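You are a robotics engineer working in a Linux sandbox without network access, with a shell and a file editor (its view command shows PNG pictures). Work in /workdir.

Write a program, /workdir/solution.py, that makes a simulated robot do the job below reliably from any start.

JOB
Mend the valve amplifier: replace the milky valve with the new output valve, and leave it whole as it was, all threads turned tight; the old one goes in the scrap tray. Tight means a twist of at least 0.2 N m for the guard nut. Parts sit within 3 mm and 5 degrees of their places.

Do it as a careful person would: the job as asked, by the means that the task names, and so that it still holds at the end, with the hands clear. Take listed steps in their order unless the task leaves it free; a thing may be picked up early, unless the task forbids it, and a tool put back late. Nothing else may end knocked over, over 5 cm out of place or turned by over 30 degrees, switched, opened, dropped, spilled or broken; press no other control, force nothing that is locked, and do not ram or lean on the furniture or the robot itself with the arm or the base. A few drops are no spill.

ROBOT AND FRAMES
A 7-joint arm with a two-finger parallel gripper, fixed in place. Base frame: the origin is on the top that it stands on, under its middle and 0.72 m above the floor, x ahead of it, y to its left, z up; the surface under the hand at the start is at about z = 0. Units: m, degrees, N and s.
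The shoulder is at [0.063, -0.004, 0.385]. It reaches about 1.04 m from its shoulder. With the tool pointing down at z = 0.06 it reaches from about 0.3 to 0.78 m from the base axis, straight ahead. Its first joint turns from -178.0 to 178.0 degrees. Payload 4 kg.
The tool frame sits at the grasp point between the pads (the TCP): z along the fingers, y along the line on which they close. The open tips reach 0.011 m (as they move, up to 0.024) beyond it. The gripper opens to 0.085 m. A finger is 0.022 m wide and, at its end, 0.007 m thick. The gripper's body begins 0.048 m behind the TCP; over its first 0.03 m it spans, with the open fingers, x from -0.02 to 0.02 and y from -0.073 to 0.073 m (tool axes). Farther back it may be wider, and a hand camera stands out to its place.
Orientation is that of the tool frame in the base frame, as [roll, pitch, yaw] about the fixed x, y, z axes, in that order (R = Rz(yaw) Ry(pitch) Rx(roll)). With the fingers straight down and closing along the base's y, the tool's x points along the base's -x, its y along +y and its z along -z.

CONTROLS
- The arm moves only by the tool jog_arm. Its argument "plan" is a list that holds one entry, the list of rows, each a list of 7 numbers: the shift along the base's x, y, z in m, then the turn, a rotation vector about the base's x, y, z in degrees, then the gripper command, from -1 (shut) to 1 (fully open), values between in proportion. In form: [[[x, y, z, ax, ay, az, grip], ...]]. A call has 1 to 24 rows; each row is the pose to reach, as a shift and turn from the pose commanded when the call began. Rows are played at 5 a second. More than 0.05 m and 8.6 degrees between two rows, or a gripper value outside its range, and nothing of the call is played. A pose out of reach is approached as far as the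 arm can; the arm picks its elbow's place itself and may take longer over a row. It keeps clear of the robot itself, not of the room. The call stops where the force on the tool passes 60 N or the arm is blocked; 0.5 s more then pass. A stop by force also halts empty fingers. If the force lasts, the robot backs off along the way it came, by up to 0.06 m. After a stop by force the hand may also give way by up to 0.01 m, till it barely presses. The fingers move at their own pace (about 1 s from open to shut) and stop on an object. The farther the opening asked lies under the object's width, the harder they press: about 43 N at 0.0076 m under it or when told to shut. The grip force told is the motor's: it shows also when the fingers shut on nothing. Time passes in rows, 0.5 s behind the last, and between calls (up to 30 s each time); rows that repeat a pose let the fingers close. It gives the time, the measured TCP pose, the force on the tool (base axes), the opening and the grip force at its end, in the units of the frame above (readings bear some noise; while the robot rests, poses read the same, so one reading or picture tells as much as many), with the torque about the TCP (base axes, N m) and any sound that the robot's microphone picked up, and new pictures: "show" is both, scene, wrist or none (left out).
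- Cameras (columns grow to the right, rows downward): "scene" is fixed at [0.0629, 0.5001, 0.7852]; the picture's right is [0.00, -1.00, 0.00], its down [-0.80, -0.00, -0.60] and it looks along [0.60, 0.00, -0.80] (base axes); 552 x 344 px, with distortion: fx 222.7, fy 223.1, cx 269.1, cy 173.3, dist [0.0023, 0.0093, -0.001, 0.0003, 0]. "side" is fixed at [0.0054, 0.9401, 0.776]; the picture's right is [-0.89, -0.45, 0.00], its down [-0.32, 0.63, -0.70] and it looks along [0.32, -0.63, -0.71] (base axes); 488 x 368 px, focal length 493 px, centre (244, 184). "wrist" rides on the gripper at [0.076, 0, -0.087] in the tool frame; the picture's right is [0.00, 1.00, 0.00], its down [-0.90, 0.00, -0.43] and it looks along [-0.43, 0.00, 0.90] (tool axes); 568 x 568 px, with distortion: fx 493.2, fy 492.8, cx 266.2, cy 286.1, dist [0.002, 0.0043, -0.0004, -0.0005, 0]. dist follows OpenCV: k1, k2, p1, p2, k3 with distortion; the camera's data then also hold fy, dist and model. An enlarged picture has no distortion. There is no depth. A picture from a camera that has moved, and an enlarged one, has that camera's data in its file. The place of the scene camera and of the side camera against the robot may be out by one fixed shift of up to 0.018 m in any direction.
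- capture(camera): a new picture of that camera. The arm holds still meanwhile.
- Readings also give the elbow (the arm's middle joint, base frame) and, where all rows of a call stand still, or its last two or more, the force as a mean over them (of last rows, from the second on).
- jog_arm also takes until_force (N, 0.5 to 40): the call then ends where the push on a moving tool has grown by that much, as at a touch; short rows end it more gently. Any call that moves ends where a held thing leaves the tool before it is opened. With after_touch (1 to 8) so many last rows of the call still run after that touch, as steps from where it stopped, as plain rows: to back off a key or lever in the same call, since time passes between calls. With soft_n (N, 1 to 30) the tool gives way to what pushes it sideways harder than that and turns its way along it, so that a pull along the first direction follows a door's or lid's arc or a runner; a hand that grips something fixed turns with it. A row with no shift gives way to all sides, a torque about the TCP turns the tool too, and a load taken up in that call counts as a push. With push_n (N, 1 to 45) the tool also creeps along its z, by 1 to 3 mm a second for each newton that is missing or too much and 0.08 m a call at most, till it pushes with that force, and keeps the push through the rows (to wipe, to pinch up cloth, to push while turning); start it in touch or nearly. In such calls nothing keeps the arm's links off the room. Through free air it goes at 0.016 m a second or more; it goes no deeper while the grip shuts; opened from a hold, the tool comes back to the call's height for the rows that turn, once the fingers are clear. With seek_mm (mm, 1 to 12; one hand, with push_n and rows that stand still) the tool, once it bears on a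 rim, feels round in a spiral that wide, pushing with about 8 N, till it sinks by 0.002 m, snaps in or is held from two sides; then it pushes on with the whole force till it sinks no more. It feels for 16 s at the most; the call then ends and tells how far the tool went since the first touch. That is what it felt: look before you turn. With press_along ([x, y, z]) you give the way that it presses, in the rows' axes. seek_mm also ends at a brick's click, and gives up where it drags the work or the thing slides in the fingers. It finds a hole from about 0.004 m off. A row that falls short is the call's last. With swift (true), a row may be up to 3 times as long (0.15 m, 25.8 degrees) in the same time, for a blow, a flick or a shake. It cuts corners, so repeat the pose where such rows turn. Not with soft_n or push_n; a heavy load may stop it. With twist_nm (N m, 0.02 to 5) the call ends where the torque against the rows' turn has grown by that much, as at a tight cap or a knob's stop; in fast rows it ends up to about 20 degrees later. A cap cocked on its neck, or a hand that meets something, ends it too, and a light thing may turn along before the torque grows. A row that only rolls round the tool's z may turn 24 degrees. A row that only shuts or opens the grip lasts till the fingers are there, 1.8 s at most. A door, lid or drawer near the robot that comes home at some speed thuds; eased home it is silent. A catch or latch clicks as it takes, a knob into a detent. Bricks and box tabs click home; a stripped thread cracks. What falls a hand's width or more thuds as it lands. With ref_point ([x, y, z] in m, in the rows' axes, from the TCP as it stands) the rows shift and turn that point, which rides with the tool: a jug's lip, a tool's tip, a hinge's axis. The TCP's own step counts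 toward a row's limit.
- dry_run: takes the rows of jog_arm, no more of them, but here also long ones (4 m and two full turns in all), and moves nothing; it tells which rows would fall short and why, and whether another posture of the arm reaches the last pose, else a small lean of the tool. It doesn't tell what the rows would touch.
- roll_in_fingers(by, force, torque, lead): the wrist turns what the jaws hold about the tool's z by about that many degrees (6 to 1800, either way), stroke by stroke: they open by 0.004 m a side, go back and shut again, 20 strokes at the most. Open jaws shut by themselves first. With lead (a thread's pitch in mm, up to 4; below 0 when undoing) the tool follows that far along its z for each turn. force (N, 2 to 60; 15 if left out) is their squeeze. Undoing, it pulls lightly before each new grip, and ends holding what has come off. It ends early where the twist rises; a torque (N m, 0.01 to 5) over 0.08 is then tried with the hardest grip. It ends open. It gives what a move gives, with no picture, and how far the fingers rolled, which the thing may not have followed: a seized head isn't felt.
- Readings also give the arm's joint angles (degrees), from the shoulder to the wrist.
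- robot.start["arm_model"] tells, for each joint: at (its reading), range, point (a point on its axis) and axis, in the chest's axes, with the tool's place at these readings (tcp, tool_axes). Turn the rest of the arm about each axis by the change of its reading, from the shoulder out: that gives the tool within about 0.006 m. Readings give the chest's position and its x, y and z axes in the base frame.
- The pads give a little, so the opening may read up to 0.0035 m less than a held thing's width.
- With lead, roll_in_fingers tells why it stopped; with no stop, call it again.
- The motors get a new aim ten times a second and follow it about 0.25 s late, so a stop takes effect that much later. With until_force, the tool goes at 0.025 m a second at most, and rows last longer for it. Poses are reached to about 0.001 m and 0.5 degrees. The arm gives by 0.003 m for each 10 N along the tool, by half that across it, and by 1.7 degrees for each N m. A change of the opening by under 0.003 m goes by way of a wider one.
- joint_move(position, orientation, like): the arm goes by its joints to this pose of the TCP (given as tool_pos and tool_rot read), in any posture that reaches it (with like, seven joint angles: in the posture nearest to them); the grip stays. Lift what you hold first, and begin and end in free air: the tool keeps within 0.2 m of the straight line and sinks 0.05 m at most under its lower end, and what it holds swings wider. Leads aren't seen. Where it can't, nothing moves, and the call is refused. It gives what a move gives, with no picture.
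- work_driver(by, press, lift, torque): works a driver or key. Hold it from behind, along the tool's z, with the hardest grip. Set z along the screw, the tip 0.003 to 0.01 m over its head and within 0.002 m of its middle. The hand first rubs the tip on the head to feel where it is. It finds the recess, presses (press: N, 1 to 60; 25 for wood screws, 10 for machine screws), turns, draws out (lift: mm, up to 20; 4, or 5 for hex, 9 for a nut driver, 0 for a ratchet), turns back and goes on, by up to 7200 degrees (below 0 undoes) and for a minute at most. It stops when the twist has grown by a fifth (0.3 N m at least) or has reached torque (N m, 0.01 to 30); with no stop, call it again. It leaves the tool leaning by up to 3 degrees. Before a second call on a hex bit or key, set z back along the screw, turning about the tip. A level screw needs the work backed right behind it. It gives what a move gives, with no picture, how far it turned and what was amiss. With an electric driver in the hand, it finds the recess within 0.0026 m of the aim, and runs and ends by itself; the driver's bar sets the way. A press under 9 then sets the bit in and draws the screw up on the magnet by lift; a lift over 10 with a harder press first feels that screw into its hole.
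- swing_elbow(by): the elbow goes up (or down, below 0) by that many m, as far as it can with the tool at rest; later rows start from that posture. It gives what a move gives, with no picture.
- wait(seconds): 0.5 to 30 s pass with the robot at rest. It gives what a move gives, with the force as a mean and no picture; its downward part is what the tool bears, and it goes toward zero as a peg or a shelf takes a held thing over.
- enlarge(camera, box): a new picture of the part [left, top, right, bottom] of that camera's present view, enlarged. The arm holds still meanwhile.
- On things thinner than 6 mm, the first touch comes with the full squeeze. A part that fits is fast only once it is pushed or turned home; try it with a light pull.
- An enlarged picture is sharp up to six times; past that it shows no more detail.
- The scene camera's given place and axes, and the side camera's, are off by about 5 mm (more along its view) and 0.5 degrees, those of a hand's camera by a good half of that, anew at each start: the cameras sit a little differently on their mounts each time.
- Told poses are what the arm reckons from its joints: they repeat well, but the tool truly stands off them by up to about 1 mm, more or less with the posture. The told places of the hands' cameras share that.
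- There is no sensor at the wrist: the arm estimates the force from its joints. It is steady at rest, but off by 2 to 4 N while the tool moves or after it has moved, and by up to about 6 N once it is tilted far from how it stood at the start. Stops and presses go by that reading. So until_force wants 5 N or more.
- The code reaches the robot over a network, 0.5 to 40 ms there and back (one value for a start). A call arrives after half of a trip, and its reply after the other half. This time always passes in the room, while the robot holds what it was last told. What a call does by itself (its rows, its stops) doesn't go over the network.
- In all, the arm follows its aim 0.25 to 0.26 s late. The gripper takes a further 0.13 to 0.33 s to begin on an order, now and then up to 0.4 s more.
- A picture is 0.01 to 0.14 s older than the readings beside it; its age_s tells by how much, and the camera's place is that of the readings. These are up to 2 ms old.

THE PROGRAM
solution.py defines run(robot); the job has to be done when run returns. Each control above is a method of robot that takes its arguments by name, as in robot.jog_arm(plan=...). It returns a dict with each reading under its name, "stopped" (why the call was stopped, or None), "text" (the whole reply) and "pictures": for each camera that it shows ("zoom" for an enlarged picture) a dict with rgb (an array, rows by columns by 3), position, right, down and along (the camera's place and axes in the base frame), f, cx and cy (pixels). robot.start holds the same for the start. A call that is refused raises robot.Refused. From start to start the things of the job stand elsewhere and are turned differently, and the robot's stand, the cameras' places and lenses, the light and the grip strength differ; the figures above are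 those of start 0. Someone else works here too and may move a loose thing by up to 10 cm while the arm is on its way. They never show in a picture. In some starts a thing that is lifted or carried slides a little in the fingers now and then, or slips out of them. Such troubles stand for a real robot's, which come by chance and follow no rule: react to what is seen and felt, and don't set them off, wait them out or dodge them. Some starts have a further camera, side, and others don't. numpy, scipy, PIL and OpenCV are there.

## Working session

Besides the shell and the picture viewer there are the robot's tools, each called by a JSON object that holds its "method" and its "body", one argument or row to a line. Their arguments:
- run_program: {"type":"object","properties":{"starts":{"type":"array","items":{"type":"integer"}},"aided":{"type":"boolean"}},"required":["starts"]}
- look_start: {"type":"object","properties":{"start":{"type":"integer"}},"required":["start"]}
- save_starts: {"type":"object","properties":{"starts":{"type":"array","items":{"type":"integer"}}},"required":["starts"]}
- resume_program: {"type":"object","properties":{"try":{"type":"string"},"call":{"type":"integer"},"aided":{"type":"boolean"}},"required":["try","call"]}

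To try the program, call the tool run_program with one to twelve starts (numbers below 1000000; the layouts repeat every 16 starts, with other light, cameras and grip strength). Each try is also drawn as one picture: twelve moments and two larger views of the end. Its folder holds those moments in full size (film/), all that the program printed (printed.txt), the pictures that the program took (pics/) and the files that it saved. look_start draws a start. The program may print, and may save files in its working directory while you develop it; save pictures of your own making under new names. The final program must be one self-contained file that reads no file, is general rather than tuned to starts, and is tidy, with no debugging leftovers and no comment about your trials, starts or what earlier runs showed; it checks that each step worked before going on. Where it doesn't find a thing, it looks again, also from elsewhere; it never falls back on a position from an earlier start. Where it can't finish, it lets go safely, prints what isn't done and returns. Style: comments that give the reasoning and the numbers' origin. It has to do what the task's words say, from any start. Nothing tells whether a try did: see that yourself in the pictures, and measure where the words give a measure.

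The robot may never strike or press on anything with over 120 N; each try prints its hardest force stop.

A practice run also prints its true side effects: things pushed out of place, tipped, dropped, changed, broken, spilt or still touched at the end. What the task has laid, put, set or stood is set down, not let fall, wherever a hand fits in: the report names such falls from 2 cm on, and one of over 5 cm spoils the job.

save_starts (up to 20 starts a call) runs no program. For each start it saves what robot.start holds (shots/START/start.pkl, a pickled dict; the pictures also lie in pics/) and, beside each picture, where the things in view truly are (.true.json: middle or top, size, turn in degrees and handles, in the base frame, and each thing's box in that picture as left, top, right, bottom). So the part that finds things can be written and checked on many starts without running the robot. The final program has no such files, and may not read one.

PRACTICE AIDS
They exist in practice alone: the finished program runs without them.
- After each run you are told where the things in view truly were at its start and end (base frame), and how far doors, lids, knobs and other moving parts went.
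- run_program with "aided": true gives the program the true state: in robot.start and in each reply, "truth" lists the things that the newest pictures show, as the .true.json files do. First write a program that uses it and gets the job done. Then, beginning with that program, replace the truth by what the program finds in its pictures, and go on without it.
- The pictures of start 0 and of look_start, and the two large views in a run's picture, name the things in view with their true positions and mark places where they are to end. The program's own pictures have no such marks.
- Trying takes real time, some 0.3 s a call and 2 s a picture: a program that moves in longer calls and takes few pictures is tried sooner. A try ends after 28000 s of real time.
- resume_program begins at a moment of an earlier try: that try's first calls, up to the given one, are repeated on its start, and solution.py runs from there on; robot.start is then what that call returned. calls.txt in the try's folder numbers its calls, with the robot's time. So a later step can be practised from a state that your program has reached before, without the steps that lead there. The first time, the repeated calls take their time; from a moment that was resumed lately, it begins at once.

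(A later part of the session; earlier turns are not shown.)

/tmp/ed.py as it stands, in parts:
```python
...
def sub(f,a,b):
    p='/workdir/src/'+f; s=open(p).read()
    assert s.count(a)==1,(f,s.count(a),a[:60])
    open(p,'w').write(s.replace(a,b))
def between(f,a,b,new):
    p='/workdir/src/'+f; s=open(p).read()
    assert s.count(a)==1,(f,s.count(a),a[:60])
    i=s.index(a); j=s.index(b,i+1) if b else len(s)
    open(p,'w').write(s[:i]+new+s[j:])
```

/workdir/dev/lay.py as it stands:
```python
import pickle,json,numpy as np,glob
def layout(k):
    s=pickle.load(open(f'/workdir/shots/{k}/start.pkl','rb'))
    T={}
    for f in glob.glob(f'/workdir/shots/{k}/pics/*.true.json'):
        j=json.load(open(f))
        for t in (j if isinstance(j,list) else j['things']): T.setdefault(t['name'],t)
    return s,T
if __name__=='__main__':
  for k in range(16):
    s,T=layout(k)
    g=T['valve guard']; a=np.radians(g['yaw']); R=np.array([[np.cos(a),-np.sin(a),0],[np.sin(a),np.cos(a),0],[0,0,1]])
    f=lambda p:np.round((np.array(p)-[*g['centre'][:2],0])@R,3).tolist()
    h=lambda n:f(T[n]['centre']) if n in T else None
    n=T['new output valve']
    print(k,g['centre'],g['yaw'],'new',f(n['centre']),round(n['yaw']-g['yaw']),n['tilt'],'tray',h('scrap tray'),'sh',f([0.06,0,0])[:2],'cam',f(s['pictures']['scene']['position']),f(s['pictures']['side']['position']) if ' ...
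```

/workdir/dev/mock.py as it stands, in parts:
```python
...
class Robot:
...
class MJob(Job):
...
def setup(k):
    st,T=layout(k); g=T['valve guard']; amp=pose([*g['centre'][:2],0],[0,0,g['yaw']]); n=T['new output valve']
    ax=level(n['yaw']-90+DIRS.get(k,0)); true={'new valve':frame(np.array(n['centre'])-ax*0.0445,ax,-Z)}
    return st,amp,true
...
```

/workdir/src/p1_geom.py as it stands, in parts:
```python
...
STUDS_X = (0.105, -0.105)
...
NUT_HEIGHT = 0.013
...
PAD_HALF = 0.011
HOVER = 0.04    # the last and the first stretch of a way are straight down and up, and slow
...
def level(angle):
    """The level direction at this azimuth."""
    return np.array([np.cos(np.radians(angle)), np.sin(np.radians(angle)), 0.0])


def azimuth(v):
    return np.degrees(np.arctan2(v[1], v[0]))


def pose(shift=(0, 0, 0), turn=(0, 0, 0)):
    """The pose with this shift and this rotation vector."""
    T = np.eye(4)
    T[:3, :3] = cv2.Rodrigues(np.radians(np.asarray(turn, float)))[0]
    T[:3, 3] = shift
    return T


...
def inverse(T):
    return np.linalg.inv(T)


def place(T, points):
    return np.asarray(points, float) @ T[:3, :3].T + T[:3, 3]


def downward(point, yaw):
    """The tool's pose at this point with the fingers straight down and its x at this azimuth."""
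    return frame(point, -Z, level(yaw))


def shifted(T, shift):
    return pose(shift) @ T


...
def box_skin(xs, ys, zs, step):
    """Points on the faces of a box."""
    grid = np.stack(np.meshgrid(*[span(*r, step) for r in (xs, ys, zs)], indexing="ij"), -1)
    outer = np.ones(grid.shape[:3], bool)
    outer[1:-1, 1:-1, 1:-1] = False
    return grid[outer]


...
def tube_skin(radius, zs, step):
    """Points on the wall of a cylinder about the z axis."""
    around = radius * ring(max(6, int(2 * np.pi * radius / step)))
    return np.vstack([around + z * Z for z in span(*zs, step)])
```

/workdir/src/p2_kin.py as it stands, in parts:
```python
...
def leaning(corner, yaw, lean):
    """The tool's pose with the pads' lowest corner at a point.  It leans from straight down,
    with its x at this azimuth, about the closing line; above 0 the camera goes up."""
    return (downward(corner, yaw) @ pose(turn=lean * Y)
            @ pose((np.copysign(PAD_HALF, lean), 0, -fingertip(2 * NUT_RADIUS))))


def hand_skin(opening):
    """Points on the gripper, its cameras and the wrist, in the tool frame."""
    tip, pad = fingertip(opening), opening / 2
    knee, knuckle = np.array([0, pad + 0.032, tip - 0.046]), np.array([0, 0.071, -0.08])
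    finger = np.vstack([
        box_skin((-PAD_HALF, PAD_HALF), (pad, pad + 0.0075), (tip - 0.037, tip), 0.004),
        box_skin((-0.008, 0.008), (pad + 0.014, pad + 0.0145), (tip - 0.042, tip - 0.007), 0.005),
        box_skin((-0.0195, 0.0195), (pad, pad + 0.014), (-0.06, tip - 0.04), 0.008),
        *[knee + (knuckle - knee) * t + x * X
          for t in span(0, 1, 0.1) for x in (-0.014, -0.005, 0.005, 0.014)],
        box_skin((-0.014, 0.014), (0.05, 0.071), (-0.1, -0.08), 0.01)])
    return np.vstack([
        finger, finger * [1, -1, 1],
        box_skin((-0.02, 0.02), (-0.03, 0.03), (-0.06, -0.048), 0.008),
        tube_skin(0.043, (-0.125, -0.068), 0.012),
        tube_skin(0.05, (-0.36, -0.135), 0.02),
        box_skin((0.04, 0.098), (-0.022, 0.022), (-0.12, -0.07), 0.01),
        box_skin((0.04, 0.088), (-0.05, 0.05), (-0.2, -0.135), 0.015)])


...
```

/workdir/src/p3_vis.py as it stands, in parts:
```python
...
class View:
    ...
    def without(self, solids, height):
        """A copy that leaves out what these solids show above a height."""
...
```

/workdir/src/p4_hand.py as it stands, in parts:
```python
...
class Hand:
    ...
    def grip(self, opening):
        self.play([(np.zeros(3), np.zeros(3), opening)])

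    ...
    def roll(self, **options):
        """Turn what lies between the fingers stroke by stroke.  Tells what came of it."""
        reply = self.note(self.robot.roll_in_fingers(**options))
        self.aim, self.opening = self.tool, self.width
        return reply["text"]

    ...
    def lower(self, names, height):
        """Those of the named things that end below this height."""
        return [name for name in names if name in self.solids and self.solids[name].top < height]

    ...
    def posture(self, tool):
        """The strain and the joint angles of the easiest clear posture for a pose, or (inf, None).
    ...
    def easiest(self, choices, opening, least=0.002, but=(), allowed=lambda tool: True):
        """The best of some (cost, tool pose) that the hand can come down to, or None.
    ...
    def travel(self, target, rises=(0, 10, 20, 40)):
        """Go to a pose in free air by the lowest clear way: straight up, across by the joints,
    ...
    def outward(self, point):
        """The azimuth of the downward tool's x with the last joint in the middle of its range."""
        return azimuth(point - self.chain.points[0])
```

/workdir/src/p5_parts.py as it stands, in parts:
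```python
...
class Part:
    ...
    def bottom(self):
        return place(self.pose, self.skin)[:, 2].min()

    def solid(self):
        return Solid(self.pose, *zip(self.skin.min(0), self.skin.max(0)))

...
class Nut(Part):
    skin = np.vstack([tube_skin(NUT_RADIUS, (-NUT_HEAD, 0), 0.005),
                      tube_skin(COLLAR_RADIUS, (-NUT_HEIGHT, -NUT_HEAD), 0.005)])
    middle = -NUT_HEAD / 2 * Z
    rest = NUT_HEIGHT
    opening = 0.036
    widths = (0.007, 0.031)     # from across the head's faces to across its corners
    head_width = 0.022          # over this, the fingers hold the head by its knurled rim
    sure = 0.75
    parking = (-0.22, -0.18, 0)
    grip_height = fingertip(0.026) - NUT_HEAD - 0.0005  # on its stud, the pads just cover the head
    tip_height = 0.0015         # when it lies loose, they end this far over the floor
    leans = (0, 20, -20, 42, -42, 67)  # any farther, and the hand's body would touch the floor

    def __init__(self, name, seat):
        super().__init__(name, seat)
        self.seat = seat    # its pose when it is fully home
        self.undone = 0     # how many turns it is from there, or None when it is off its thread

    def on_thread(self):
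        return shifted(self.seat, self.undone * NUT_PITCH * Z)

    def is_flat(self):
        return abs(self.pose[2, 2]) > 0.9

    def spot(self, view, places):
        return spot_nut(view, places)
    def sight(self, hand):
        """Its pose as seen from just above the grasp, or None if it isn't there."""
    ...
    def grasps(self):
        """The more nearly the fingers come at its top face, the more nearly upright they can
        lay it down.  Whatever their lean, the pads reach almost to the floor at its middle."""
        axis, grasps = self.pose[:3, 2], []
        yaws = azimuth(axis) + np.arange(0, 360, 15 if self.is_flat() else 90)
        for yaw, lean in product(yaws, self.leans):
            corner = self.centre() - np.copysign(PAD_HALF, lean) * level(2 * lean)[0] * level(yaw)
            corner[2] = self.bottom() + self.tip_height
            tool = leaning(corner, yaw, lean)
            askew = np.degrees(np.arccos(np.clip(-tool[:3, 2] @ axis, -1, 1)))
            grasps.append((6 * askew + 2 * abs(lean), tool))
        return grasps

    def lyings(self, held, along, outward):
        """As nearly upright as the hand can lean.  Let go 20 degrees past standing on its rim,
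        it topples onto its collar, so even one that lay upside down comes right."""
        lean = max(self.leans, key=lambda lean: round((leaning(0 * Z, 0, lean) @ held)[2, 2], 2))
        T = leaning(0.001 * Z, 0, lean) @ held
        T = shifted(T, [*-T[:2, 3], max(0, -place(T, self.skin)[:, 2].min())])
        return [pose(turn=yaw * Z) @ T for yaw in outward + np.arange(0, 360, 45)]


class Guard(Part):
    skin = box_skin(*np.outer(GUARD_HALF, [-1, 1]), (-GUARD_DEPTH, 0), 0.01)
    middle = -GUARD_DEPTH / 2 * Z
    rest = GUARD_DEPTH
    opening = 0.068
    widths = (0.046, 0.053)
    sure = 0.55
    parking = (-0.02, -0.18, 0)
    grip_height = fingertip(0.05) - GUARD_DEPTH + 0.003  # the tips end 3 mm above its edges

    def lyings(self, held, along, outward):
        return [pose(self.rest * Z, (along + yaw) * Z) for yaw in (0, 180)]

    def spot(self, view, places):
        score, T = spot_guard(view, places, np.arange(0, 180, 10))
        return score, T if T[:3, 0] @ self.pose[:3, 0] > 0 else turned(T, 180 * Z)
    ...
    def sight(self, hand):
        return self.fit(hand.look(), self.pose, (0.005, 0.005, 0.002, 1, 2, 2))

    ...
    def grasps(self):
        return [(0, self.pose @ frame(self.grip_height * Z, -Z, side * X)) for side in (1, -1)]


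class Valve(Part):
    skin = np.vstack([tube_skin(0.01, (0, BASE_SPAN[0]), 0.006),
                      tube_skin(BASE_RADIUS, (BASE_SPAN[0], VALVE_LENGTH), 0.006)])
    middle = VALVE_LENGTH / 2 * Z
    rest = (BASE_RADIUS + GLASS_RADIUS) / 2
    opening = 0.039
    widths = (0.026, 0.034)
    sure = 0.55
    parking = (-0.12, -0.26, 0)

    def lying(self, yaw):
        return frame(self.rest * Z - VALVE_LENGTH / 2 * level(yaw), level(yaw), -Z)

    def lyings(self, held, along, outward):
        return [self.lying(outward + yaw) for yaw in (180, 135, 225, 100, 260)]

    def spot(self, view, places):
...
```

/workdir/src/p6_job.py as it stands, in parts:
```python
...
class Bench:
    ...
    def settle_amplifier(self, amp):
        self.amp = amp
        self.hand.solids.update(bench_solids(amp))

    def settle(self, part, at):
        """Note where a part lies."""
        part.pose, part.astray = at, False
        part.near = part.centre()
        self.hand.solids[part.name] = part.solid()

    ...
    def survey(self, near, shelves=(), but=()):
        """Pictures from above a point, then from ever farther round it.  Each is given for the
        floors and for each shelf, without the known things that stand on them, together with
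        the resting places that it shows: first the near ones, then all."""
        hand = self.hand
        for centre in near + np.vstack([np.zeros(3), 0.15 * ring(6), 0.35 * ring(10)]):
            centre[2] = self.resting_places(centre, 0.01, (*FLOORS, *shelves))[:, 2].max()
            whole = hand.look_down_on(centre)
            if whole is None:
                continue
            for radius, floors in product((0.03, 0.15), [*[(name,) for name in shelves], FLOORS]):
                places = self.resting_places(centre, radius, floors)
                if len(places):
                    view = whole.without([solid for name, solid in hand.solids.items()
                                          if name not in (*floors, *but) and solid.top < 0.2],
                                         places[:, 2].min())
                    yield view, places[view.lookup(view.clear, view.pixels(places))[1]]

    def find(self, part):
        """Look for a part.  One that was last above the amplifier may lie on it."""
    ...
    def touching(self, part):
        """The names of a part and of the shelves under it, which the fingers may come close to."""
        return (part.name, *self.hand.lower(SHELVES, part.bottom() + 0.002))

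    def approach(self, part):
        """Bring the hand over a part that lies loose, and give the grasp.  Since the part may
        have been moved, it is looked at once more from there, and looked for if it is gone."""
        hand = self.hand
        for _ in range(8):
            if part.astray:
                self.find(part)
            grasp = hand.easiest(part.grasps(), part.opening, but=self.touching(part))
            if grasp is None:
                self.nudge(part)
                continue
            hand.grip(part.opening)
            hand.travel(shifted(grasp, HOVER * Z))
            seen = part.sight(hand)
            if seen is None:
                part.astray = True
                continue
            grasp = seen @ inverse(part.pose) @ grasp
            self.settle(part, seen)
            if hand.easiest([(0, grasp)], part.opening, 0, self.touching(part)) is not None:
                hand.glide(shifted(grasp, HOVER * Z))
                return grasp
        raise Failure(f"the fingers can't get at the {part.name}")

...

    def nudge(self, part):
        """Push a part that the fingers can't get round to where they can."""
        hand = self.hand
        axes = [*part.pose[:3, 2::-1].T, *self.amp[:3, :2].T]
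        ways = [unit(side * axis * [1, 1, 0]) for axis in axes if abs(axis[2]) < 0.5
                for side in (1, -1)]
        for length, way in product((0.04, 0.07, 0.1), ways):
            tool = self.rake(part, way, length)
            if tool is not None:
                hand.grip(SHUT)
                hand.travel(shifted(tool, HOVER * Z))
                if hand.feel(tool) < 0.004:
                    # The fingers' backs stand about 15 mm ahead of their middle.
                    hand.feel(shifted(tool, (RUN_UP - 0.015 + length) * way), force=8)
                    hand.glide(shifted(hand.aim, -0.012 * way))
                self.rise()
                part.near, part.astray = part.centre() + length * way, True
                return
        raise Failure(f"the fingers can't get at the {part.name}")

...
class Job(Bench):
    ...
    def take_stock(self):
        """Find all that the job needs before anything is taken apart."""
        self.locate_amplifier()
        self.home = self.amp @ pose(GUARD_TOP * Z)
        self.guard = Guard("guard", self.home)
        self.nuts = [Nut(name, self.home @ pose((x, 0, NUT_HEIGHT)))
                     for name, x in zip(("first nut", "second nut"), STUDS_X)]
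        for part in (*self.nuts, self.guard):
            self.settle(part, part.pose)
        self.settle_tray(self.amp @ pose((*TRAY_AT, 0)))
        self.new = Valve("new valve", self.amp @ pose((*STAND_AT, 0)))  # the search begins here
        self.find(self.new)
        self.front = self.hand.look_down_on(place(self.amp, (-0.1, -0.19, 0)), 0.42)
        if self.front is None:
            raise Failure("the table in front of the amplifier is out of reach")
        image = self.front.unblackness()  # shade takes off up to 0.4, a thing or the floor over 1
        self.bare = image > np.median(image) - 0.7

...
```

```bash
cd /workdir; sed -n 330,640p src/p6_job.py; cat dev/mk.py; cat /tmp/ed.py
```

```text
            self.stroke(nut, STROKE)
            if nut.undone >= NUT_TURNS:
                nut.undone = None
                if not self.nut_holds():
                    return
                nut.undone = NUT_TURNS - STROKE / 360
            self.regrip(nut, -STROKE)
        raise Failure(f"the {nut.name} doesn't come off")

    def is_on_stud(self, nut):
        """Whether a nut is on its stud; one that slips just over it drops back onto the thread."""
        if nut.astray:
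            self.find(nut)
            if np.linalg.norm(gap(nut.pose, nut.seat)[0]) > 0.006:
                nut.undone = None
            elif nut.undone is None:
                nut.undone = NUT_TURNS
        return nut.undone is not None

    def take_off_nut(self, k):
        nut = self.nuts[k]
        if self.is_on_stud(nut):
            self.unscrew(nut)
        else:
            self.take_hold(nut)
            self.rise()
        self.park_nut(nut)

    def park_nut(self, nut):
        """It may topple as it is let go, so it is looked for before it is next gripped."""
        self.park()
        nut.astray = True

    def feels_upright(self, nut, grasp):
        """Set the fingertips on a nut's head, on either side of where its collar may be.  If the
        collar is up, they go deeper by its 4 mm; if the nut is askew, they stop higher."""
        hand = self.hand
        hand.grip(0.019)
        height = hand.feel(grasp, force=6) + nut.tip_height
        hand.glide(shifted(grasp, 0.02 * Z))
        hand.grip(nut.opening)
        if height < (NUT_HEAD + NUT_HEIGHT) / 2:
            self.settle(nut, nut.pose @ pose(-NUT_HEIGHT * Z, 180 * X))
            raise Lost(f"the {nut.name} lies upside down")
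        return height < NUT_HEIGHT + 0.0025

    def lift_nut_upright(self, nut):
        """A nut that can't be gripped upright and square is laid down more nearly so."""
        if self.is_on_stud(nut):
            return self.unscrew(nut)
        grasp = self.approach(nut)
        upright = min(nut.pose[2, 2], -grasp[2, 2]) > 0.99 and self.feels_upright(nut, grasp)
        self.reach_for(nut, grasp)
        self.rise()
        if not upright:
            self.park_nut(nut)
            raise Lost(f"the {nut.name} had to be laid upright")

    def start_nut(self, nut):
        """Set the nut held on its stud and give it a first stroke.  Tells whether it took."""
        hand = self.hand
        self.over_stud(nut, STROKE / 2)
        if hand.width < nut.head_width:  # it has twisted in the fingers
            return False
        entry = shifted(nut.seat, NUT_TURNS * NUT_PITCH * Z)
        tool = shifted(hand.aim, gap(hand.aim @ hand.held, entry)[0])
        # It drops onto the stud from up to 1 mm off; it is least sure to be central along the pads.
        for x, y in 0.0013 * np.array([(0, 0), (1, 0), (-1, 0), (0, 1), (0, -1), (2, 0), (-2, 0)]):
            hand.glide(shifted(tool @ pose((x, y, 0)), 0.01 * Z))
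            hand.feel(shifted(tool @ pose((x, y, 0)), -0.008 * Z), force=6, stride=0.002)
            hand.move(shifted(hand.aim, -0.0015 * Z))  # the arm gives: this presses with 5 N
            hand.spin(-STROKE, -NUT_PITCH * STROKE / 360)
            hand.move(shifted(hand.aim, 0.0015 * Z))
            if self.nut_holds():
                nut.undone = NUT_TURNS - STROKE / 360
                return True
            hand.spin(STROKE)
        return False

    def tighten(self, nut):
        """Turn a nut that is nearly home till it resists.  The torque reading may be 0.15 N m
        out, so twice the 0.2 N m that counts as tight is asked."""
        hand = self.hand
        self.open_hand(nut.seat)
        hand.spin(STROKE / 2)
        for _ in range(3):
            if "rose to the torque" in hand.roll(by=720, force=20, torque=0.4, lead=1000 * NUT_PITCH):
                nut.undone = 0
                return
        raise Failure(f"the {nut.name} doesn't get tight")

    def put_on_nut(self, k):
        nut = self.nuts[k]
        self.lift_nut_upright(nut)
        if not self.start_nut(nut):
            self.park_nut(nut)
            raise Lost(f"the {nut.name} didn't take on its thread")
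        while nut.undone > 1:  # all but the last turn, with a light grip that can't strip the thread
            self.regrip(nut, STROKE, 0.02)
            self.stroke(nut, -STROKE)
        self.tighten(nut)
        self.rise()

    # ---- guard

    def take_off_guard(self):
        """Its place is noted as the camera sees it from the grasp, as it will again at the end."""
        hand, guard = self.hand, self.guard
        self.take_hold(guard)
        hand.held = guard.measure(hand)
        shift, turn = gap(self.home, hand.tool @ hand.held)
        if np.linalg.norm(shift) < 0.003 and np.linalg.norm(turn) < 2:
            self.home = hand.tool @ hand.held
        self.rise()
        self.park()

    def put_on_guard(self):
        hand, guard = self.hand, self.guard
        self.take_hold(guard)
        self.rise()
        ends = [(0, T @ inverse(hand.held)) for T in (self.home, turned(self.home, 180 * Z))]
        tool = hand.easiest(ends, guard.opening)
        if tool is None:
            raise Failure("the guard's place is out of reach")
        home = tool @ hand.held
        hand.travel(shifted(tool, HOVER * Z))
        for _ in range(6):
            hand.held = guard.measure(hand)
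            tool = home @ inverse(hand.held)
            hand.glide(shifted(tool, 0.02 * Z))
            # On the studs' tips it stands 8 mm or more too high.
            if hand.feel(shifted(tool, -0.005 * Z)) > 0.005 + 0.003:
                hand.seek(0.003, 10)
            if hand.tool[2, 3] < tool[2, 3] + 0.003:
                self.open_hand(home)
                self.rise()
                seen = guard.sight(hand)
                if seen is None or np.linalg.norm(gap(seen, home)[0]) > 0.004:
                    raise Lost("the guard doesn't sit in its place")
                return
            hand.glide(shifted(hand.aim, 0.015 * Z))
        self.park()
        raise Lost("the guard didn't go over its studs")

    # ---- valves

    def domes(self):
        """How light the top of what stands in each socket is."""
        height = VALVE_SEAT + VALVE_LENGTH
        view = self.hand.look_down_on(place(self.amp, height * Z), 0.2)
        if view is None:
            raise Failure("the valves can't be seen")
        top = square(0.007, 0.001) + (height - 0.002) * Z
        return {x: np.median(view.lookup(view.light(), view.pixels(place(self.amp, top + x * X)))[0])
                for x in SOCKETS_X}

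    def find_milky_valve(self):
        """A sound valve has a dark mirror in its dome; where air has got in, that turns white."""
        domes = self.domes()
        x = max(domes, key=domes.get)
        if domes[x] < sorted(domes.values())[1] + 0.3:
            raise Failure("no valve looks milky")
        self.socket = self.amp @ pose((x, 0, VALVE_SEAT), 90 * Z)
        self.old = Valve("milky valve", self.socket)
        del self.hand.solids["valve", x]
        self.settle(self.old, self.socket)

    def at_socket(self, valve, held):
        """The tool's pose with a valve, held so, home in the socket; None if there is no room.
        The hand comes from the front, between the other two valves."""
        seats = [(abs(yaw), turned(self.socket, yaw * Z) @ inverse(held)) for yaw in range(-10, 11, 5)]
        return self.hand.easiest(seats, valve.opening, 0.001, (valve.name,))

    def pull(self, valve):
        hand = self.hand
        self.settle(valve, self.socket)
        grasp = self.at_socket(valve, inverse(Valve.grasp(70)))
        if grasp is None:
            raise Failure("the socket is out of reach")
        hand.grip(valve.opening)
        hand.travel(shifted(grasp, (HOVER + 0.02) * Z))
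        try:
            self.reach_for(valve, grasp)
        except Lost:
            valve.near = valve.near - 0.04 * self.amp[:3, 1]
            raise
        hand.move(shifted(hand.aim, 0.025 * Z), 0.002, until_force=35)  # it takes some 12 N
        if hand.tool[2, 3] < grasp[2, 3] + 0.015:
            raise Failure(f"the {valve.name} doesn't come out")

    def lift_valve(self, valve):
        """A valve that was last in or over the socket is felt for there first."""
        if np.linalg.norm((valve.near - self.socket[:3, 3])[:2]) < 0.015:
            self.pull(valve)
        else:
            self.take_hold(valve)
        self.rise()

    def settle_tray(self, tray):
        self.tray = tray
        self.hand.solids.update(tray_solids(tray))

    def find_tray(self):
        inside = (*tray_solids(self.tray), self.old.name)
        for view, places in self.survey(self.tray[:3, 3], but=inside):
            score, tray = spot_tray(view, places * [1, 1, 0])
            if score > 0.7:
                return self.settle_tray(tray)
        raise Failure("the scrap tray is nowhere to be seen")

    def scrap_milky_valve(self):
        hand, valve = self.hand, self.old
        self.lift_valve(valve)
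        floor = place(self.tray, TRAY_FLOOR * Z)
        lyings = [shifted(valve.lying(yaw), floor) for yaw in range(0, 360, 15)]
        tool = hand.easiest([(0, T @ inverse(hand.held)) for T in lyings
                             if hand.clearance(T, valve.skin, FLOORS) > 0.006], valve.opening)
        if tool is None or not self.set_down(tool):
            self.park()
        self.find_tray()
        self.find(valve)
        if (np.abs(place(inverse(self.tray), valve.centre())[:2]) > TRAY_HALF).any():
            raise Lost("the milky valve isn't in the tray")

    def plug_in_new_valve(self):
        hand, valve = self.hand, self.new
        self.lift_valve(valve)
        hand.held = valve.measure(hand)
        tool = self.at_socket(valve, hand.held)
        if tool is None or hand.width > 2 * GLASS_RADIUS + 0.001:
            self.park()
            raise Lost("the new valve has to be gripped another way")
        hand.travel(shifted(tool, (HOVER + 0.02) * Z))
        hand.held = valve.measure(hand)
        tool = self.at_socket(valve, hand.held)
        if tool is not None:
            hand.glide(shifted(tool, HOVER * Z))
            hand.heard = ""
            # On top of the socket it stands 12 mm high; in it, 4 mm, till some 13 N snap it home.
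            if hand.feel(shifted(tool, -0.005 * Z)) > 0.005 + 0.008:
                hand.seek(0.006, 20)
            if "snap" not in hand.heard:
                hand.move(shifted(hand.aim, -0.012 * Z), 0.001, until_force=22)
            if "snap" in hand.heard:
                hand.move(shifted(hand.aim, (hand.tool[2, 3] - hand.aim[2, 3]) * Z))
                self.open_hand(self.socket)
                return self.rise()
        self.rise()
        self.park()
        raise Lost("the new valve didn't snap into its socket")

    # ---- the whole

    def withdraw(self):
        """Leave the hand high over the amplifier, clear of everything."""
        self.hand.look_down_on(place(self.amp, GUARD_TOP * Z), 0.32)

    def give_up(self):
        """Lay the part held aside, or else let go of it where it rests, and get the hand clear."""
        hand = self.hand
        troubles = (Failure, Lost, hand.robot.Refused)
        with suppress(*troubles):
            if hand.part is not None:
                self.rise()
                self.park()
        with suppress(*troubles):
            if hand.part is not None:
                hand.feel(shifted(hand.aim, -hand.aim[2, 3] * Z))
                self.open_hand(hand.tool @ hand.held)
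        with suppress(*troubles):
            self.rise()
            self.withdraw()

    def steps(self):
        """The order is that of the leaflet behind the amplifier."""
        return [("find the amplifier and the new valve", self.take_stock),
                ("take off the first nut", partial(self.take_off_nut, 0)),
                ("take off the second nut", partial(self.take_off_nut, 1)),
                ("take off the guard", self.take_off_guard),
                ("find the milky valve", self.find_milky_valve),
                ("find the scrap tray", self.find_tray),
                ("put the milky valve in the scrap tray", self.scrap_milky_valve),
                ("plug in the new valve", self.plug_in_new_valve),
                ("put the guard back", self.put_on_guard),
                ("tighten the second nut", partial(self.put_on_nut, 1)),
                ("tighten the first nut", partial(self.put_on_nut, 0)),
                ("withdraw the hand", self.withdraw)]


def run(robot):
    job = Job(robot)
    steps = job.steps()
    for k, (name, step) in enumerate(steps):
        try:
            job.persist(step)
        except (Failure, Lost, robot.Refused) as trouble:
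            print(f"Could not {name}: {trouble}.")
            print("Not done:", "; ".join(name for name, _ in steps[k:]))
            return job.give_up()
    print("The amplifier is mended.")
#!/usr/bin/env python3
# mk.py [final] | [run=DIR first=K] [last=K] [skip=a,b] [extra=file]
import sys,glob,base64,pickle
a=dict(x.split('=') if '=' in x else (x,1) for x in sys.argv[1:])
s=''.join(open(f).read() for f in sorted(glob.glob('/workdir/src/p*.py')))
if 'final' not in a:
    s+=open('/workdir/dev/wrap.py').read()+'\n'+open('/workdir/dev/main.py').read()
    if 'run' in a:
        b=open(f"/workdir/runs/{a['run']}/state{a['first']}.pk",'rb').read()
        s+=f"\nSTATE={base64.b64encode(b)!r}\nFIRST={a['first']}\n"; print('resume at call',pickle.loads(b)['ncall'])
    if 'last' in a: s+=f"\nLAST={a['last']}\n"
    if 'skip' in a: s+=f"\nSKIP=({a['skip']},)\n"
    if 'extra' in a: s+='\n'+open(a['extra']).read()
open('/workdir/solution.py','w').write(s)
compile(s,'solution.py','exec'); print(len(s.splitlines()),'lines')
import re
def sub(f,a,b):
    p='/workdir/src/'+f; s=open(p).read()
    assert s.count(a)==1,(f,s.count(a),a[:60])
    open(p,'w').write(s.replace(a,b))
def between(f,a,b,new):
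    p='/workdir/src/'+f; s=open(p).read()
    assert s.count(a)==1,(f,s.count(a),a[:60])
    i=s.index(a); j=s.index(b,i+1) if b else len(s)
    open(p,'w').write(s[:i]+new+s[j:])
```

```bash
cd /workdir; cat dev/e32.py dev/mock.py dev/show.py; ls; ls runs 2>/dev/null | tail -20
```

```text
# practice only: let go of a nut at a random point of its way and see whether the recovery works
KINDS='GOISGOIGOISG'; ROUNDS=7
def run(robot):
    import traceback
    r=Spy(robot); r.note=lambda *a:print('#',*a,file=r.log,flush=True)
    job=Job(r); hand=r.hand=job.hand; r.mount=lambda:hand.mount
    _trace(Nut,['spot','sight'],r); _trace(Hand,['feel'],r); _trace(Job,['find','approach','park','set_down','nudge','feels_upright','unscrew'],r)
    rng=np.random.default_rng(int(abs(robot.start['pictures']['scene']['rgb'].sum()))%100000)
    job.take_stock(); k=int(rng.integers(2)); nut=job.nuts[k]; job.persist(lambda:job.take_off_nut(k))
    def T(c):
        return r.T('guard nut',c)
    def where(t): return np.round(place(inverse(job.amp),t['centre'])*1000).astype(int).tolist(),t['tilt']
    def fetch():
        n=[0]; msgs=[]
        for _ in range(12):
            try: job.lift_nut_upright(nut); return msgs
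            except Lost as e:
                r.note('LOST',e); msgs.append(str(e).split('nut')[-1].strip()[:12] or str(e)[:18]); job.rise()
        raise Failure('rounds '+str(msgs))
    fetch(); off=int(rng.integers(4))
    for i in range(ROUNDS):
        kind=KINDS[off+i]; r.note('=====',i,kind)
        try:
            top=nut.seat[:3,3]+(0.035+nut.grip_height)*Z; park=place(job.amp,nut.parking)*[1,1,0]+top[2]*Z
            if kind=='P': a=park-rng.uniform(0,0.15)*Z; b=a
            elif kind=='S': a=top+rng.uniform(-0.017,0.005)*Z; b=a
            elif kind=='G': a=top+rng.uniform(-0.012,0.01)*Z+rng.uniform(0.004,0.02)*level(rng.uniform(0,360)); b=a
            else: a,b=(top,park) if kind=='O' else (park,top)
            hand.travel(downward(a,hand.outward(a)))
            n=max(int(np.linalg.norm(b-a)/0.03),1); j=int(rng.integers(n)) if kind not in 'OI' else int(rng.integers(0,max(n*0.4,2))) if kind=='O' else int(rng.integers(n*0.4,n-1))
            hand.part=None; hand.play([((b-a)*m/n,np.zeros(3),SHUT if m<=j else 0.036) for m in range(1,min(n,j+3)+1)])
            nut.near=hand.tool[:3,3]-0.02*Z; nut.astray=True; job.rise()
            old=Job.find; seen=[]
            def spy(self,part):
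                try: old(self,part)
                finally:
                    t=T(part.centre() if not part.astray else part.near*[1,1,0.3]); seen.append(t and (where(t),'F' if part.is_flat() else 'R',int(1000*np.linalg.norm(np.array(t['centre'])-part.centre()))))
            Job.find=spy
            try: t0=r.t; msgs=fetch()
            finally: Job.find=old
            t=T(hand.tool[:3,3]); print(i,kind,str(seen[0]).replace(' ',''),[x and x[0][1] for x in seen[1:]],''.join(m[0] for m in msgs),'end tilt',t['tilt'],'%.0fs'%(r.t-t0))
        except Lost as e:
            print(i,kind,'natural',e); job.rise(); fetch()
        except Exception as e:
            r.say(i,kind,'FAILED',seen,repr(e)); traceback.print_exc(file=r.log); return
    job.park()
# planning-only test: no physics, no pictures
exec(open('/workdir/dev/lib.py').read())
class Robot:
    class Refused(Exception): pass
    def __init__(s,start):
        s.start=start; s.ch=Chain(start); s.q=np.array(start['joint angles']); s.t=0; s.w=0.085; s.hand=None; s.minroom=(1,''); s.n=0
        s.T=pose(start['tool_pos'],Rotation.from_euler('xyz',start['tool_rot'],degrees=True).as_rotvec(degrees=True)); s.tag=''; s.grab=0; s.qmax=0
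    def rep(s,stop=None,**k):
        s.n+=1
        return dict(tool_pos=s.T[:3,3],tool_rot=Rotation.from_matrix(s.T[:3,:3]).as_euler('xyz',degrees=True),gripper_width=s.w,stopped=stop,text=stop or '',**{'joint angles':s.q},**k)
    def jog_arm(s,plan,**o):
        T0=s.T; rows=plan[0]
        for r in rows:
            T=shifted(turned(T0,r[3:6]),r[:3]); q=s.ch.follow(s.q,T)
            if q is None: print('   OUT OF REACH',s.tag,T[:3,3],s.q); raise Failure('reach')
            s.q=q; s.T=T; s.t+=0.2; s.w=max((r[6]+1)/2*FULL_OPENING,s.grab)
        s.minroom=min(s.minroom,(s.hand.arm_clearance(s.q),s.tag)); s.t+=0.5+(0.8 if len(rows)==1 else 0)
        return s.rep(heard='snap')
    def joint_move(s,position,orientation,like):
        s.t+=1+np.abs(np.array(like)-s.q).max()/40
        s.T=pose(position,Rotation.from_euler('xyz',orientation,degrees=True).as_rotvec(degrees=True)); s.q=np.array(like); return s.rep()
    def roll_in_fingers(s,**k): s.t+=45; return s.rep('the twist at the wrist rose to the torque asked for')
class FakeView:
    clear=None
    def __init__(s,cam): s.cam=cam
    def unblackness(s): return np.ones(3)
    def pixels(s,p): return p
    def lookup(s,im,p): return np.ones(len(p),bool),np.ones(len(p),bool)
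class MHand(Hand):
    def look(s,*a): return FakeView(s.tool)
    def feel(s,target,force=7,stride=0.003):
        if target[2,3]<s.aim[2,3] and s.part is not None:
            s.move(shifted(s.aim,-min(HOVER,s.aim[2,3]-target[2,3])*Z),stride); return 0.0
        s.move(target,stride); return 0.0
class MJob(Job):
    def __init__(s,robot,amp,truth):
        s.hand=MHand(robot); robot.hand=s.hand; s.true=truth; s.amp=amp; s.pulls=0; s.notes=[]
    def locate_amplifier(s): s.settle_amplifier(s.amp); assert s.hand.look_down_on(place(s.amp,GUARD_TOP*Z),0.32)
    def find(s,part):
        T=s.true.get(part.name,part.pose); c=place(T,part.middle)
        if s.hand.look_down_on(c*[1,1,0]) is None: s.notes.append('noview '+part.name)
        s.settle(part,T); s.true.pop(part.name,None)
    def find_tray(s):
        s.tray=s.true.get('tray',s.amp@pose((*TRAY_AT,0))); s.hand.solids.update(tray_solids(s.tray))
        if s.hand.look_down_on(s.tray[:3,3]) is None: s.notes.append('noview tray')
    def domes(s):
        assert s.hand.look_down_on(place(s.amp,0.155*Z),0.2); return {x:5.0*(x==s.true.get('socket',0)) for x in SOCKETS_X}
    def close_on(s,part,*a):
        s.hand.robot.grab={Nut:0.025,Guard:0.05,Valve:0.0285}[type(part)]; Job.close_on(s,part,*a)
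        if isinstance(part,Valve):
            h=s.hand.held; p=place(inverse(h),[0,0,0.012]); s.notes.append('%s lean %.0f along %.0f str %.0f'%(part.name[:3],np.degrees(np.arccos(-h[2,2])),p[2]*1000,s.hand.chain.strain(s.hand.joints)))
            if p[2]<0.045: s.hand.robot.grab=s.hand.width=0.032
    def nudge(s,part):
        Job.nudge(s,part); d=part.near-part.centre(); s.notes.append('NUDGE%s'%np.round(d@s.amp[:3,:3],2)); part.pose=shifted(part.pose,d)
    def feels_upright(s,nut,grasp): return True
    def nut_holds(s): return s.hand.robot.tag.startswith('tight')
    def open_hand(s,*a):
        s.hand.robot.grab=0; Job.open_hand(s,*a)
    def set_down(s,*a):
        p=s.hand.part; r=Job.set_down(s,*a); s.notes.append('%s@%s'%(p.name[:3],np.round(place(inverse(s.amp),p.centre())[:2],2))); return r
for c in (Nut,Guard,Valve):
    c.sight=lambda s,h:s.pose; c.measure=lambda s,h:h.held
def setup(k):
    st,T=layout(k); g=T['valve guard']; amp=pose([*g['centre'][:2],0],[0,0,g['yaw']]); n=T['new output valve']
    ax=level(n['yaw']-90+DIRS.get(k,0)); true={'new valve':frame(np.array(n['centre'])-ax*0.0445,ax,-Z)}
    return st,amp,true
DIRS={}
def trial(st,amp,true,only=None):
    r=Robot(st); j=MJob(r,amp,true); t=time.time(); out='ok'
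    for i,(name,step) in enumerate(j.steps()):
        r.tag=name
        try: j.persist(step)
        except Failure as e: out='FAIL %s: %s'%(name,e); break
        if only and i>=only: break
    return j,'%s t%.0f n%d cpu%.0f room %.0f %s'%(out,r.t,r.n,time.time()-t,r.minroom[0]*1000,' '.join(j.notes))
if __name__=='__main__':
    for k in map(int,sys.argv[1:]):
        for d in (0,180):
            DIRS[k]=d; print(k,d,trial(*setup(k))[1],flush=True)
#!/usr/bin/env python3
# show.py run section-regex [n] : compact log
import sys,re
L=open(f'/workdir/runs/{sys.argv[1]}/log.txt').read().split('\n')
i=[k for k,l in enumerate(L) if re.search(sys.argv[2],l)][int(sys.argv[4]) if len(sys.argv)>4 else 0]
for l in L[i:i+int(sys.argv[3])]:
    l=re.sub(r'array\(\[|\]\)|  +',' ',l); l=re.sub(r'\{like.*?\} ','',l); l=re.sub(r' Mz \S+','',l).replace('0.0,','0,').replace('until_force','uf').replace('the force on the tool changed by as much as was asked; the commanded','FORCE')
    l=re.sub(r' F \[.*?,.*?,(.*?)\]',r' Fz\1',l)
    print(l[:190])
dev
pics
runs
shots
solution.py
src
start0
tab.py
019_start2
019_start3
019_start4
019_start5
019_start7
019_start8
019_start9
020_start1
020_start2
020_start5
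020_start9
021_start0
021_start3
021_start4
021_start8
022_start0
022_start10
022_start3
022_start8
023_start0
```

```bash
cd /workdir; cp -r src /tmp/src_bak3; cat dev/lib.py | head -40; cat > /tmp/t1.py <<'E'
exec(open('/workdir/dev/mock.py').read().split("if __name__")[0])
for k in range(16):
    st,amp,true=setup(k); r=Robot(st); j=MJob(r,amp,true); j.settle_amplifier(amp); h=j.hand
    b=place(inverse(amp),[0,0,0]); nv=place(inverse(amp),place(true['new valve'],Valve.middle))
    out=[]
    for p in [(0.105,-0.15),(-0.08,-0.15),(-0.22,-0.18),(0,-0.22),(-0.1,-0.24),(0.17,-0.17)]:
        P=place(amp,(*p,0.025)); T=downward(P,h.outward(P))
        out.append('%.2f/%3.0f'%(np.hypot(*P[:2]),h.posture(T)[0]))
    print(k,np.round(b[:2],2),'yaw %4.0f'%azimuth(amp[:3,0]),np.round(nv[:2],2),*out)
E
python3 /tmp/t1.py
```

```text
import sys,time,glob,pickle,json; sys.path.insert(0,'/workdir/dev')
from lay import layout
exec(''.join(open(f).read() for f in sorted(glob.glob('/workdir/src/p*.py'))))
np.set_printoptions(precision=2,suppress=True,linewidth=200)
def overlay(view,outline,T,mount=np.eye(4),up=2,gain=1.5,crop=30):
    im=cv2.resize(np.clip(view.rgb[...,::-1]*gain,0,255).astype(np.uint8),None,fx=up,fy=up,interpolation=cv2.INTER_CUBIC)
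    if T is None: return im
    M=inverse(view.camera@mount)@T
    px=view.project(place(M,outline(inverse(M)[:3,3])[0]))
    ok=view.lookup(view.clear,px)[1]
    for p,o in zip(px,ok): cv2.circle(im,tuple(np.round(((p+0.5)*up-0.5)*16).astype(int).tolist()),12,(0,255,0) if o else (255,0,255),-1,cv2.LINE_AA,4)
    if crop:
        lo=np.maximum((px.min(0)-crop)*up,0).astype(int); hi=((px.max(0)+crop)*up).astype(int)
        if (hi>lo+10).all() and lo[0]<im.shape[1]-10 and lo[1]<im.shape[0]-10: im=im[lo[1]:hi[1],lo[0]:hi[0]]
    return im
def tile(ims,cols,size,path='/tmp/m.png',labels=None):
    out=np.zeros((size[1]*((len(ims)+cols-1)//cols),size[0]*cols,3),np.uint8)
    for k,im in enumerate(ims):
        s=min(size[0]/im.shape[1],size[1]/im.shape[0]); im=cv2.resize(im,None,fx=s,fy=s,interpolation=cv2.INTER_AREA)[:size[1],:size[0]].copy()
        if labels: cv2.putText(im,str(labels[k]),(2,12),0,0.42,(0,255,255),1)
        y,x=k//cols*size[1],k%cols*size[0]; out[y:y+im.shape[0],x:x+im.shape[1]]=im
    cv2.imwrite(path,out)
def mm(a,b):
    d,r=gap(a,b); return np.r_[d*1000,r]
def load(path,mount=None):
    d=pickle.load(open(path,'rb')); d['rgb']=cv2.imdecode(np.frombuffer(d['rgb'],np.uint8),1)
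    tool=pose(d['tool_pos'],Rotation.from_euler('xyz',d['tool_rot'],degrees=True).as_rotvec(degrees=True))
    d['position']=place(tool,d.get('lens',[0.0763,0,-0.0867]))
    v=View(d,mount if mount is not None else d['mount'] if d.get('mount') is not None else np.eye(4)); v.d=d; v.tag=d['tag']
    v.tool=pose(d['tool_pos'],Rotation.from_euler('xyz',d['tool_rot'],degrees=True).as_rotvec(degrees=True)); v.width=d['width']
    hide_fingers(v,v.tool,v.width); return v
def tr(v,name,near=None):
    c=[t for t in v.d['truth'] or [] if t['name']==name]
    if near is not None: c.sort(key=lambda t:np.linalg.norm(np.array(t['centre'])-near))
    return c[0] if c else None
def views(run,tag=None):
    out=[]
    for f in sorted(glob.glob(f'/workdir/runs/{run}/v[0-9]*.pkl')):
        t=pickle.load(open(f,'rb'))['tag']
        if tag is None or t.startswith(tag): v=load(f); v.name=f.split('runs/')[1][:-4]; out.append(v)
0 [ 0.39 -0.29] yaw  -90 [-0.24  0.09] 0.32/130 0.49/  7 0.62/ 30 0.40/ 55 0.49/ 41 0.25/inf
1 [ 0.54 -0.24] yaw -135 [-0.25  0.08] 0.44/ 27 0.63/  0 0.76/ 63 0.54/  0 0.64/  0 0.38/ 88
2 [ 0.44 -0.24] yaw -135 [-0.24  0.09] 0.35/130 0.53/  1 0.66/  0 0.44/ 26 0.54/  0 0.28/inf
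3 [ 0.49 -0.29] yaw -135 [-0.19 -0.09] 0.41/ 58 0.59/  0 0.72/  0 0.50/ 10 0.59/  0 0.34/133
4 [ 0.44 -0.29] yaw -135 [-0.21 -0.07] 0.36/124 0.54/  0 0.67/  0 0.45/ 26 0.54/  0 0.30/inf
5 [ 0.44 -0.29] yaw -135 [-0.23  0.04] 0.36/125 0.54/  0 0.67/  0 0.45/ 26 0.54/  0 0.30/inf
6 [ 0.49 -0.29] yaw  -90 [-0.28 -0.03] 0.41/ 28 0.59/ 13 0.72/ 57 0.49/ 41 0.59/ 37 0.34/110
7 [ 0.39 -0.29] yaw  -90 [-0.25  0.06] 0.32/130 0.49/  7 0.62/ 30 0.40/ 55 0.49/ 41 0.25/inf
8 [ 0.39 -0.24] yaw -135 [-0.24  0.07] 0.30/inf 0.48/ 16 0.61/  0 0.39/ 67 0.49/ 10 0.23/inf
9 [ 0.44 -0.24] yaw -135 [-0.23 -0.09] 0.35/130 0.53/  1 0.66/  0 0.44/ 26 0.54/  0 0.28/inf
10 [ 0.49 -0.29] yaw  -90 [-0.26 -0.06] 0.41/ 28 0.59/ 13 0.72/ 57 0.49/ 41 0.59/ 37 0.34/110
11 [ 0.49 -0.24] yaw -135 [-0.27  0.06] 0.40/ 70 0.58/  0 0.71/  0 0.49/ 10 0.59/  0 0.33/136
12 [ 0.49 -0.29] yaw -135 [-0.19 -0.06] 0.41/ 58 0.59/  0 0.72/  0 0.50/ 10 0.59/  0 0.34/133
13 [ 0.39 -0.24] yaw -135 [-0.26  0.06] 0.30/inf 0.48/ 16 0.61/  0 0.39/ 67 0.49/ 10 0.23/inf
14 [ 0.39 -0.29] yaw -135 [-0.19  0.1 ] 0.32/inf 0.49/ 13 0.62/  0 0.40/ 66 0.49/ 11 0.25/inf
15 [ 0.54 -0.29] yaw -135 [-0.16  0.01] 0.46/ 24 0.64/  0 0.77/ 81 0.54/  0 0.64/  0 0.39/ 80
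```

View /workdir/start0/pics/000_scene.png

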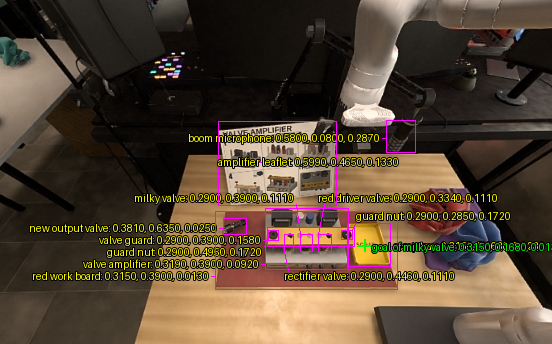

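```bash
cd /workdir; cat > /tmp/e1.py <<'E'
exec(open('/tmp/ed.py').read())
sub('p2_kin.py','''        tube_skin(0.043, (-0.125, -0.068), 0.012),
''','''        tube_skin(0.045, (-0.125, -0.068), 0.008),
        box_skin((-0.056, -0.04), (-0.026, 0.026), (-0.125, -0.082), 0.008),
''')
sub('p5_parts.py','''    sure = 0.75
    parking = (-0.22, -0.18, 0)
''','''    sure = 0.75
''')
sub('p5_parts.py','''    leans = (0, 20, -20, 42, -42, 67)  # any farther, and the hand's body would touch the floor

    def __init__(self, name, seat):
        super().__init__(name, seat)
        self.seat = seat    # its pose when it is fully home
        self.undone = 0     # how many turns it is from there, or None when it is off its thread
''','''    leans = (0, 20, -20, 42, -42)   # any farther forward, and the camera would touch the floor
    far_lean = 65                   # backward, the hand's body would from here on

    def __init__(self, name, home, x):
        self.seat = home @ pose((x, 0, NUT_HEIGHT))     # its pose when it is fully home
        self.undone = 0     # how many turns it is from there, or None when it is off its thread
        # The way there is short, and doesn't pass over the new valve, which a nut could break.
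        self.parking = (min(x, -0.02), -0.16, 0)
        super().__init__(name, self.seat)
''')
between('p5_parts.py','''        axis, grasps = self.pose[:3, 2], []''','''class Guard''','''        axis, grasps = self.pose[:3, 2], []
        yaws = azimuth(axis) + np.arange(0, 360, 15 if self.is_flat() else 90)
        for yaw, lean in product(yaws, (*self.leans, self.far_lean)):
            corner = self.centre() - np.copysign(PAD_HALF, lean) * level(2 * lean)[0] * level(yaw)
            corner[2] = self.bottom() + self.tip_height
            tool = leaning(corner, yaw, lean)
            askew = np.degrees(np.arccos(np.clip(-tool[:3, 2] @ axis, -1, 1)))
            by_faces = abs(tool[:3, 1] @ axis)  # held so, it can be moved but not turned over
            grasps.append((6 * askew + 2 * abs(lean) + 200 * (lean == self.far_lean)
                           + 400 * by_faces, tool))
        return grasps

    def lyings(self, held, along, outward):
        """As nearly upright as the hand can lean, so that even one that lay upside down comes
        right in two goes: first onto its rim, then onto its collar."""
        lean = max(self.leans, key=lambda lean: round((leaning(0 * Z, 0, lean) @ held)[2, 2], 2))
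        T = leaning(0.001 * Z, 0, lean) @ held
        T = shifted(T, [*-T[:2, 3], max(0, -place(T, self.skin)[:, 2].min())])
        return [pose(turn=yaw * Z) @ T for yaw in outward + np.arange(0, 360, 45)]


''')
sub('p5_parts.py','parking = (-0.02, -0.18, 0)','parking = (-0.1, -0.24, 0)')
sub('p5_parts.py','parking = (-0.12, -0.26, 0)','parking = (-0.22, -0.18, 0)')
sub('p6_job.py','''        self.nuts = [Nut(name, self.home @ pose((x, 0, NUT_HEIGHT)))
                     for name, x in zip(("first nut", "second nut"), STUDS_X)]
''','''        self.nuts = [Nut(f"{k} nut", self.home, x) for k, x in zip(("first", "second"), STUDS_X)]
''')
sub('p6_job.py','''                    view = whole.without([solid for name, solid in hand.solids.items()
                                          if name not in (*floors, *but) and solid.top < 0.2],
                                         places[:, 2].min())
''','''                    view = whole.without([hand.solids[name] for name in hand.lower(hand.solids, 0.3)
                                          if name not in (*floors, *but)], places[:, 2].min())
''')
between('p6_job.py','''        hand = self.hand
        for _ in range(8):
            if part.astray:''','''            grasp = seen @ inverse''','''        hand, confirmed = self.hand, False
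        for attempt in range(10):
            if part.astray:
                self.find(part)
            grasp = hand.easiest(part.grasps(), part.opening, but=self.touching(part))
            if grasp is None:
                self.nudge(part, attempt)
                continue
            hand.grip(part.opening)
            hand.travel(shifted(grasp, HOVER * Z))
            seen = part.pose if confirmed else part.sight(hand)
            if seen is None:
                confirmed = self.confirm(part)
                continue
            confirmed = False
''')
sub('p6_job.py','''    def approach(self, part):
''','''    def confirm(self, part):
        """Look again from above for a part that can't be made out from its grasp, as in glare.
        Tells whether it lies as it did; if so, what is known of which side is up is kept."""
        believed, centre = part.pose, part.centre()
        self.find(part)
        same = (np.linalg.norm(part.centre() - centre) < 0.004
                and abs(part.pose[:3, 2] @ believed[:3, 2]) > 0.9)
        if same:
            self.settle(part, shifted(believed, part.centre() - centre))
        return same

    def approach(self, part):
''')
sub('p6_job.py','''    def nudge(self, part):
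        """Push a part that the fingers can't get round to where they can."""
''','''    def nudge(self, part, attempt):
        """Push a part that the fingers can't get round to where they can.  Each attempt
        prefers another way."""
''')
sub('p6_job.py','product((0.04, 0.07, 0.1), ways):','product((0.04, 0.07, 0.1), np.roll(ways, -attempt, axis=0)):')
E
python3 /tmp/e1.py; sed -i 's/def nudge(s,part):/def nudge(s,part,a):/; s/Job.nudge(s,part)/Job.nudge(s,part,a)/' dev/mock.py
(timeout 550 python3 dev/mock.py 0 8 > /tmp/m1.txt 2>&1 &  timeout 550 python3 dev/mock.py 15 6 > /tmp/m2.txt 2>&1; wait); cat /tmp/m1.txt /tmp/m2.txt
```

```text
0 0 ok t830 n340 cpu30 room 48 fir@[-0.02 -0.16] sec@[-0.1  -0.16] gua@[-0.1  -0.26] mil lean 70 along 57 str 51 mil@[0.22 0.03] new lean 70 along 57 str 16
0 180 ok t841 n346 cpu31 room 44 fir@[-0.02 -0.16] sec@[-0.1  -0.16] gua@[-0.1  -0.26] mil lean 70 along 57 str 51 mil@[0.22 0.03] new lean 80 along 57 str 41
8 0 ok t818 n333 cpu34 room 92 fir@[-0.02 -0.16] sec@[-0.1  -0.16] gua@[-0.1  -0.26] mil lean 70 along 57 str 23 mil@[0.22 0.02] new lean 70 along 57 str 19
8 180 ok t827 n336 cpu36 room 89 fir@[-0.02 -0.16] sec@[-0.1  -0.16] gua@[-0.1  -0.26] mil lean 70 along 57 str 23 mil@[0.22 0.02] new lean 80 along 56 str 16
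15 0 FAIL plug in the new valve: the fingers can't get at the new valve t392 n177 cpu74 room 105 fir@[-0.02 -0.16] sec@[-0.1  -0.16] gua@[-0.1  -0.26] mil lean 70 along 57 str 26 mil@[0.22 0.02]
15 180 FAIL plug in the new valve: the fingers can't get at the new valve t392 n177 cpu80 room 105 fir@[-0.02 -0.16] sec@[-0.1  -0.16] gua@[-0.1  -0.26] mil lean 70 along 57 str 26 mil@[0.22 0.02]
6 0 ok t821 n335 cpu29 room 49 fir@[-0.02 -0.16] sec@[-0.1  -0.16] gua@[-0.1  -0.26] mil lean 70 along 57 str 58 mil@[0.22 0.02] new lean 70 along 57 str 2
Trying again: the new valve has to be gripped another way.
6 180 ok t866 n359 cpu38 room 45 fir@[-0.02 -0.16] sec@[-0.1  -0.16] gua@[-0.1  -0.26] mil lean 70 along 57 str 58 mil@[0.22 0.02] new lean 105 along 32 str 1 new@[ 0.06 -0.18] new lean 80 along 56 str 62
```

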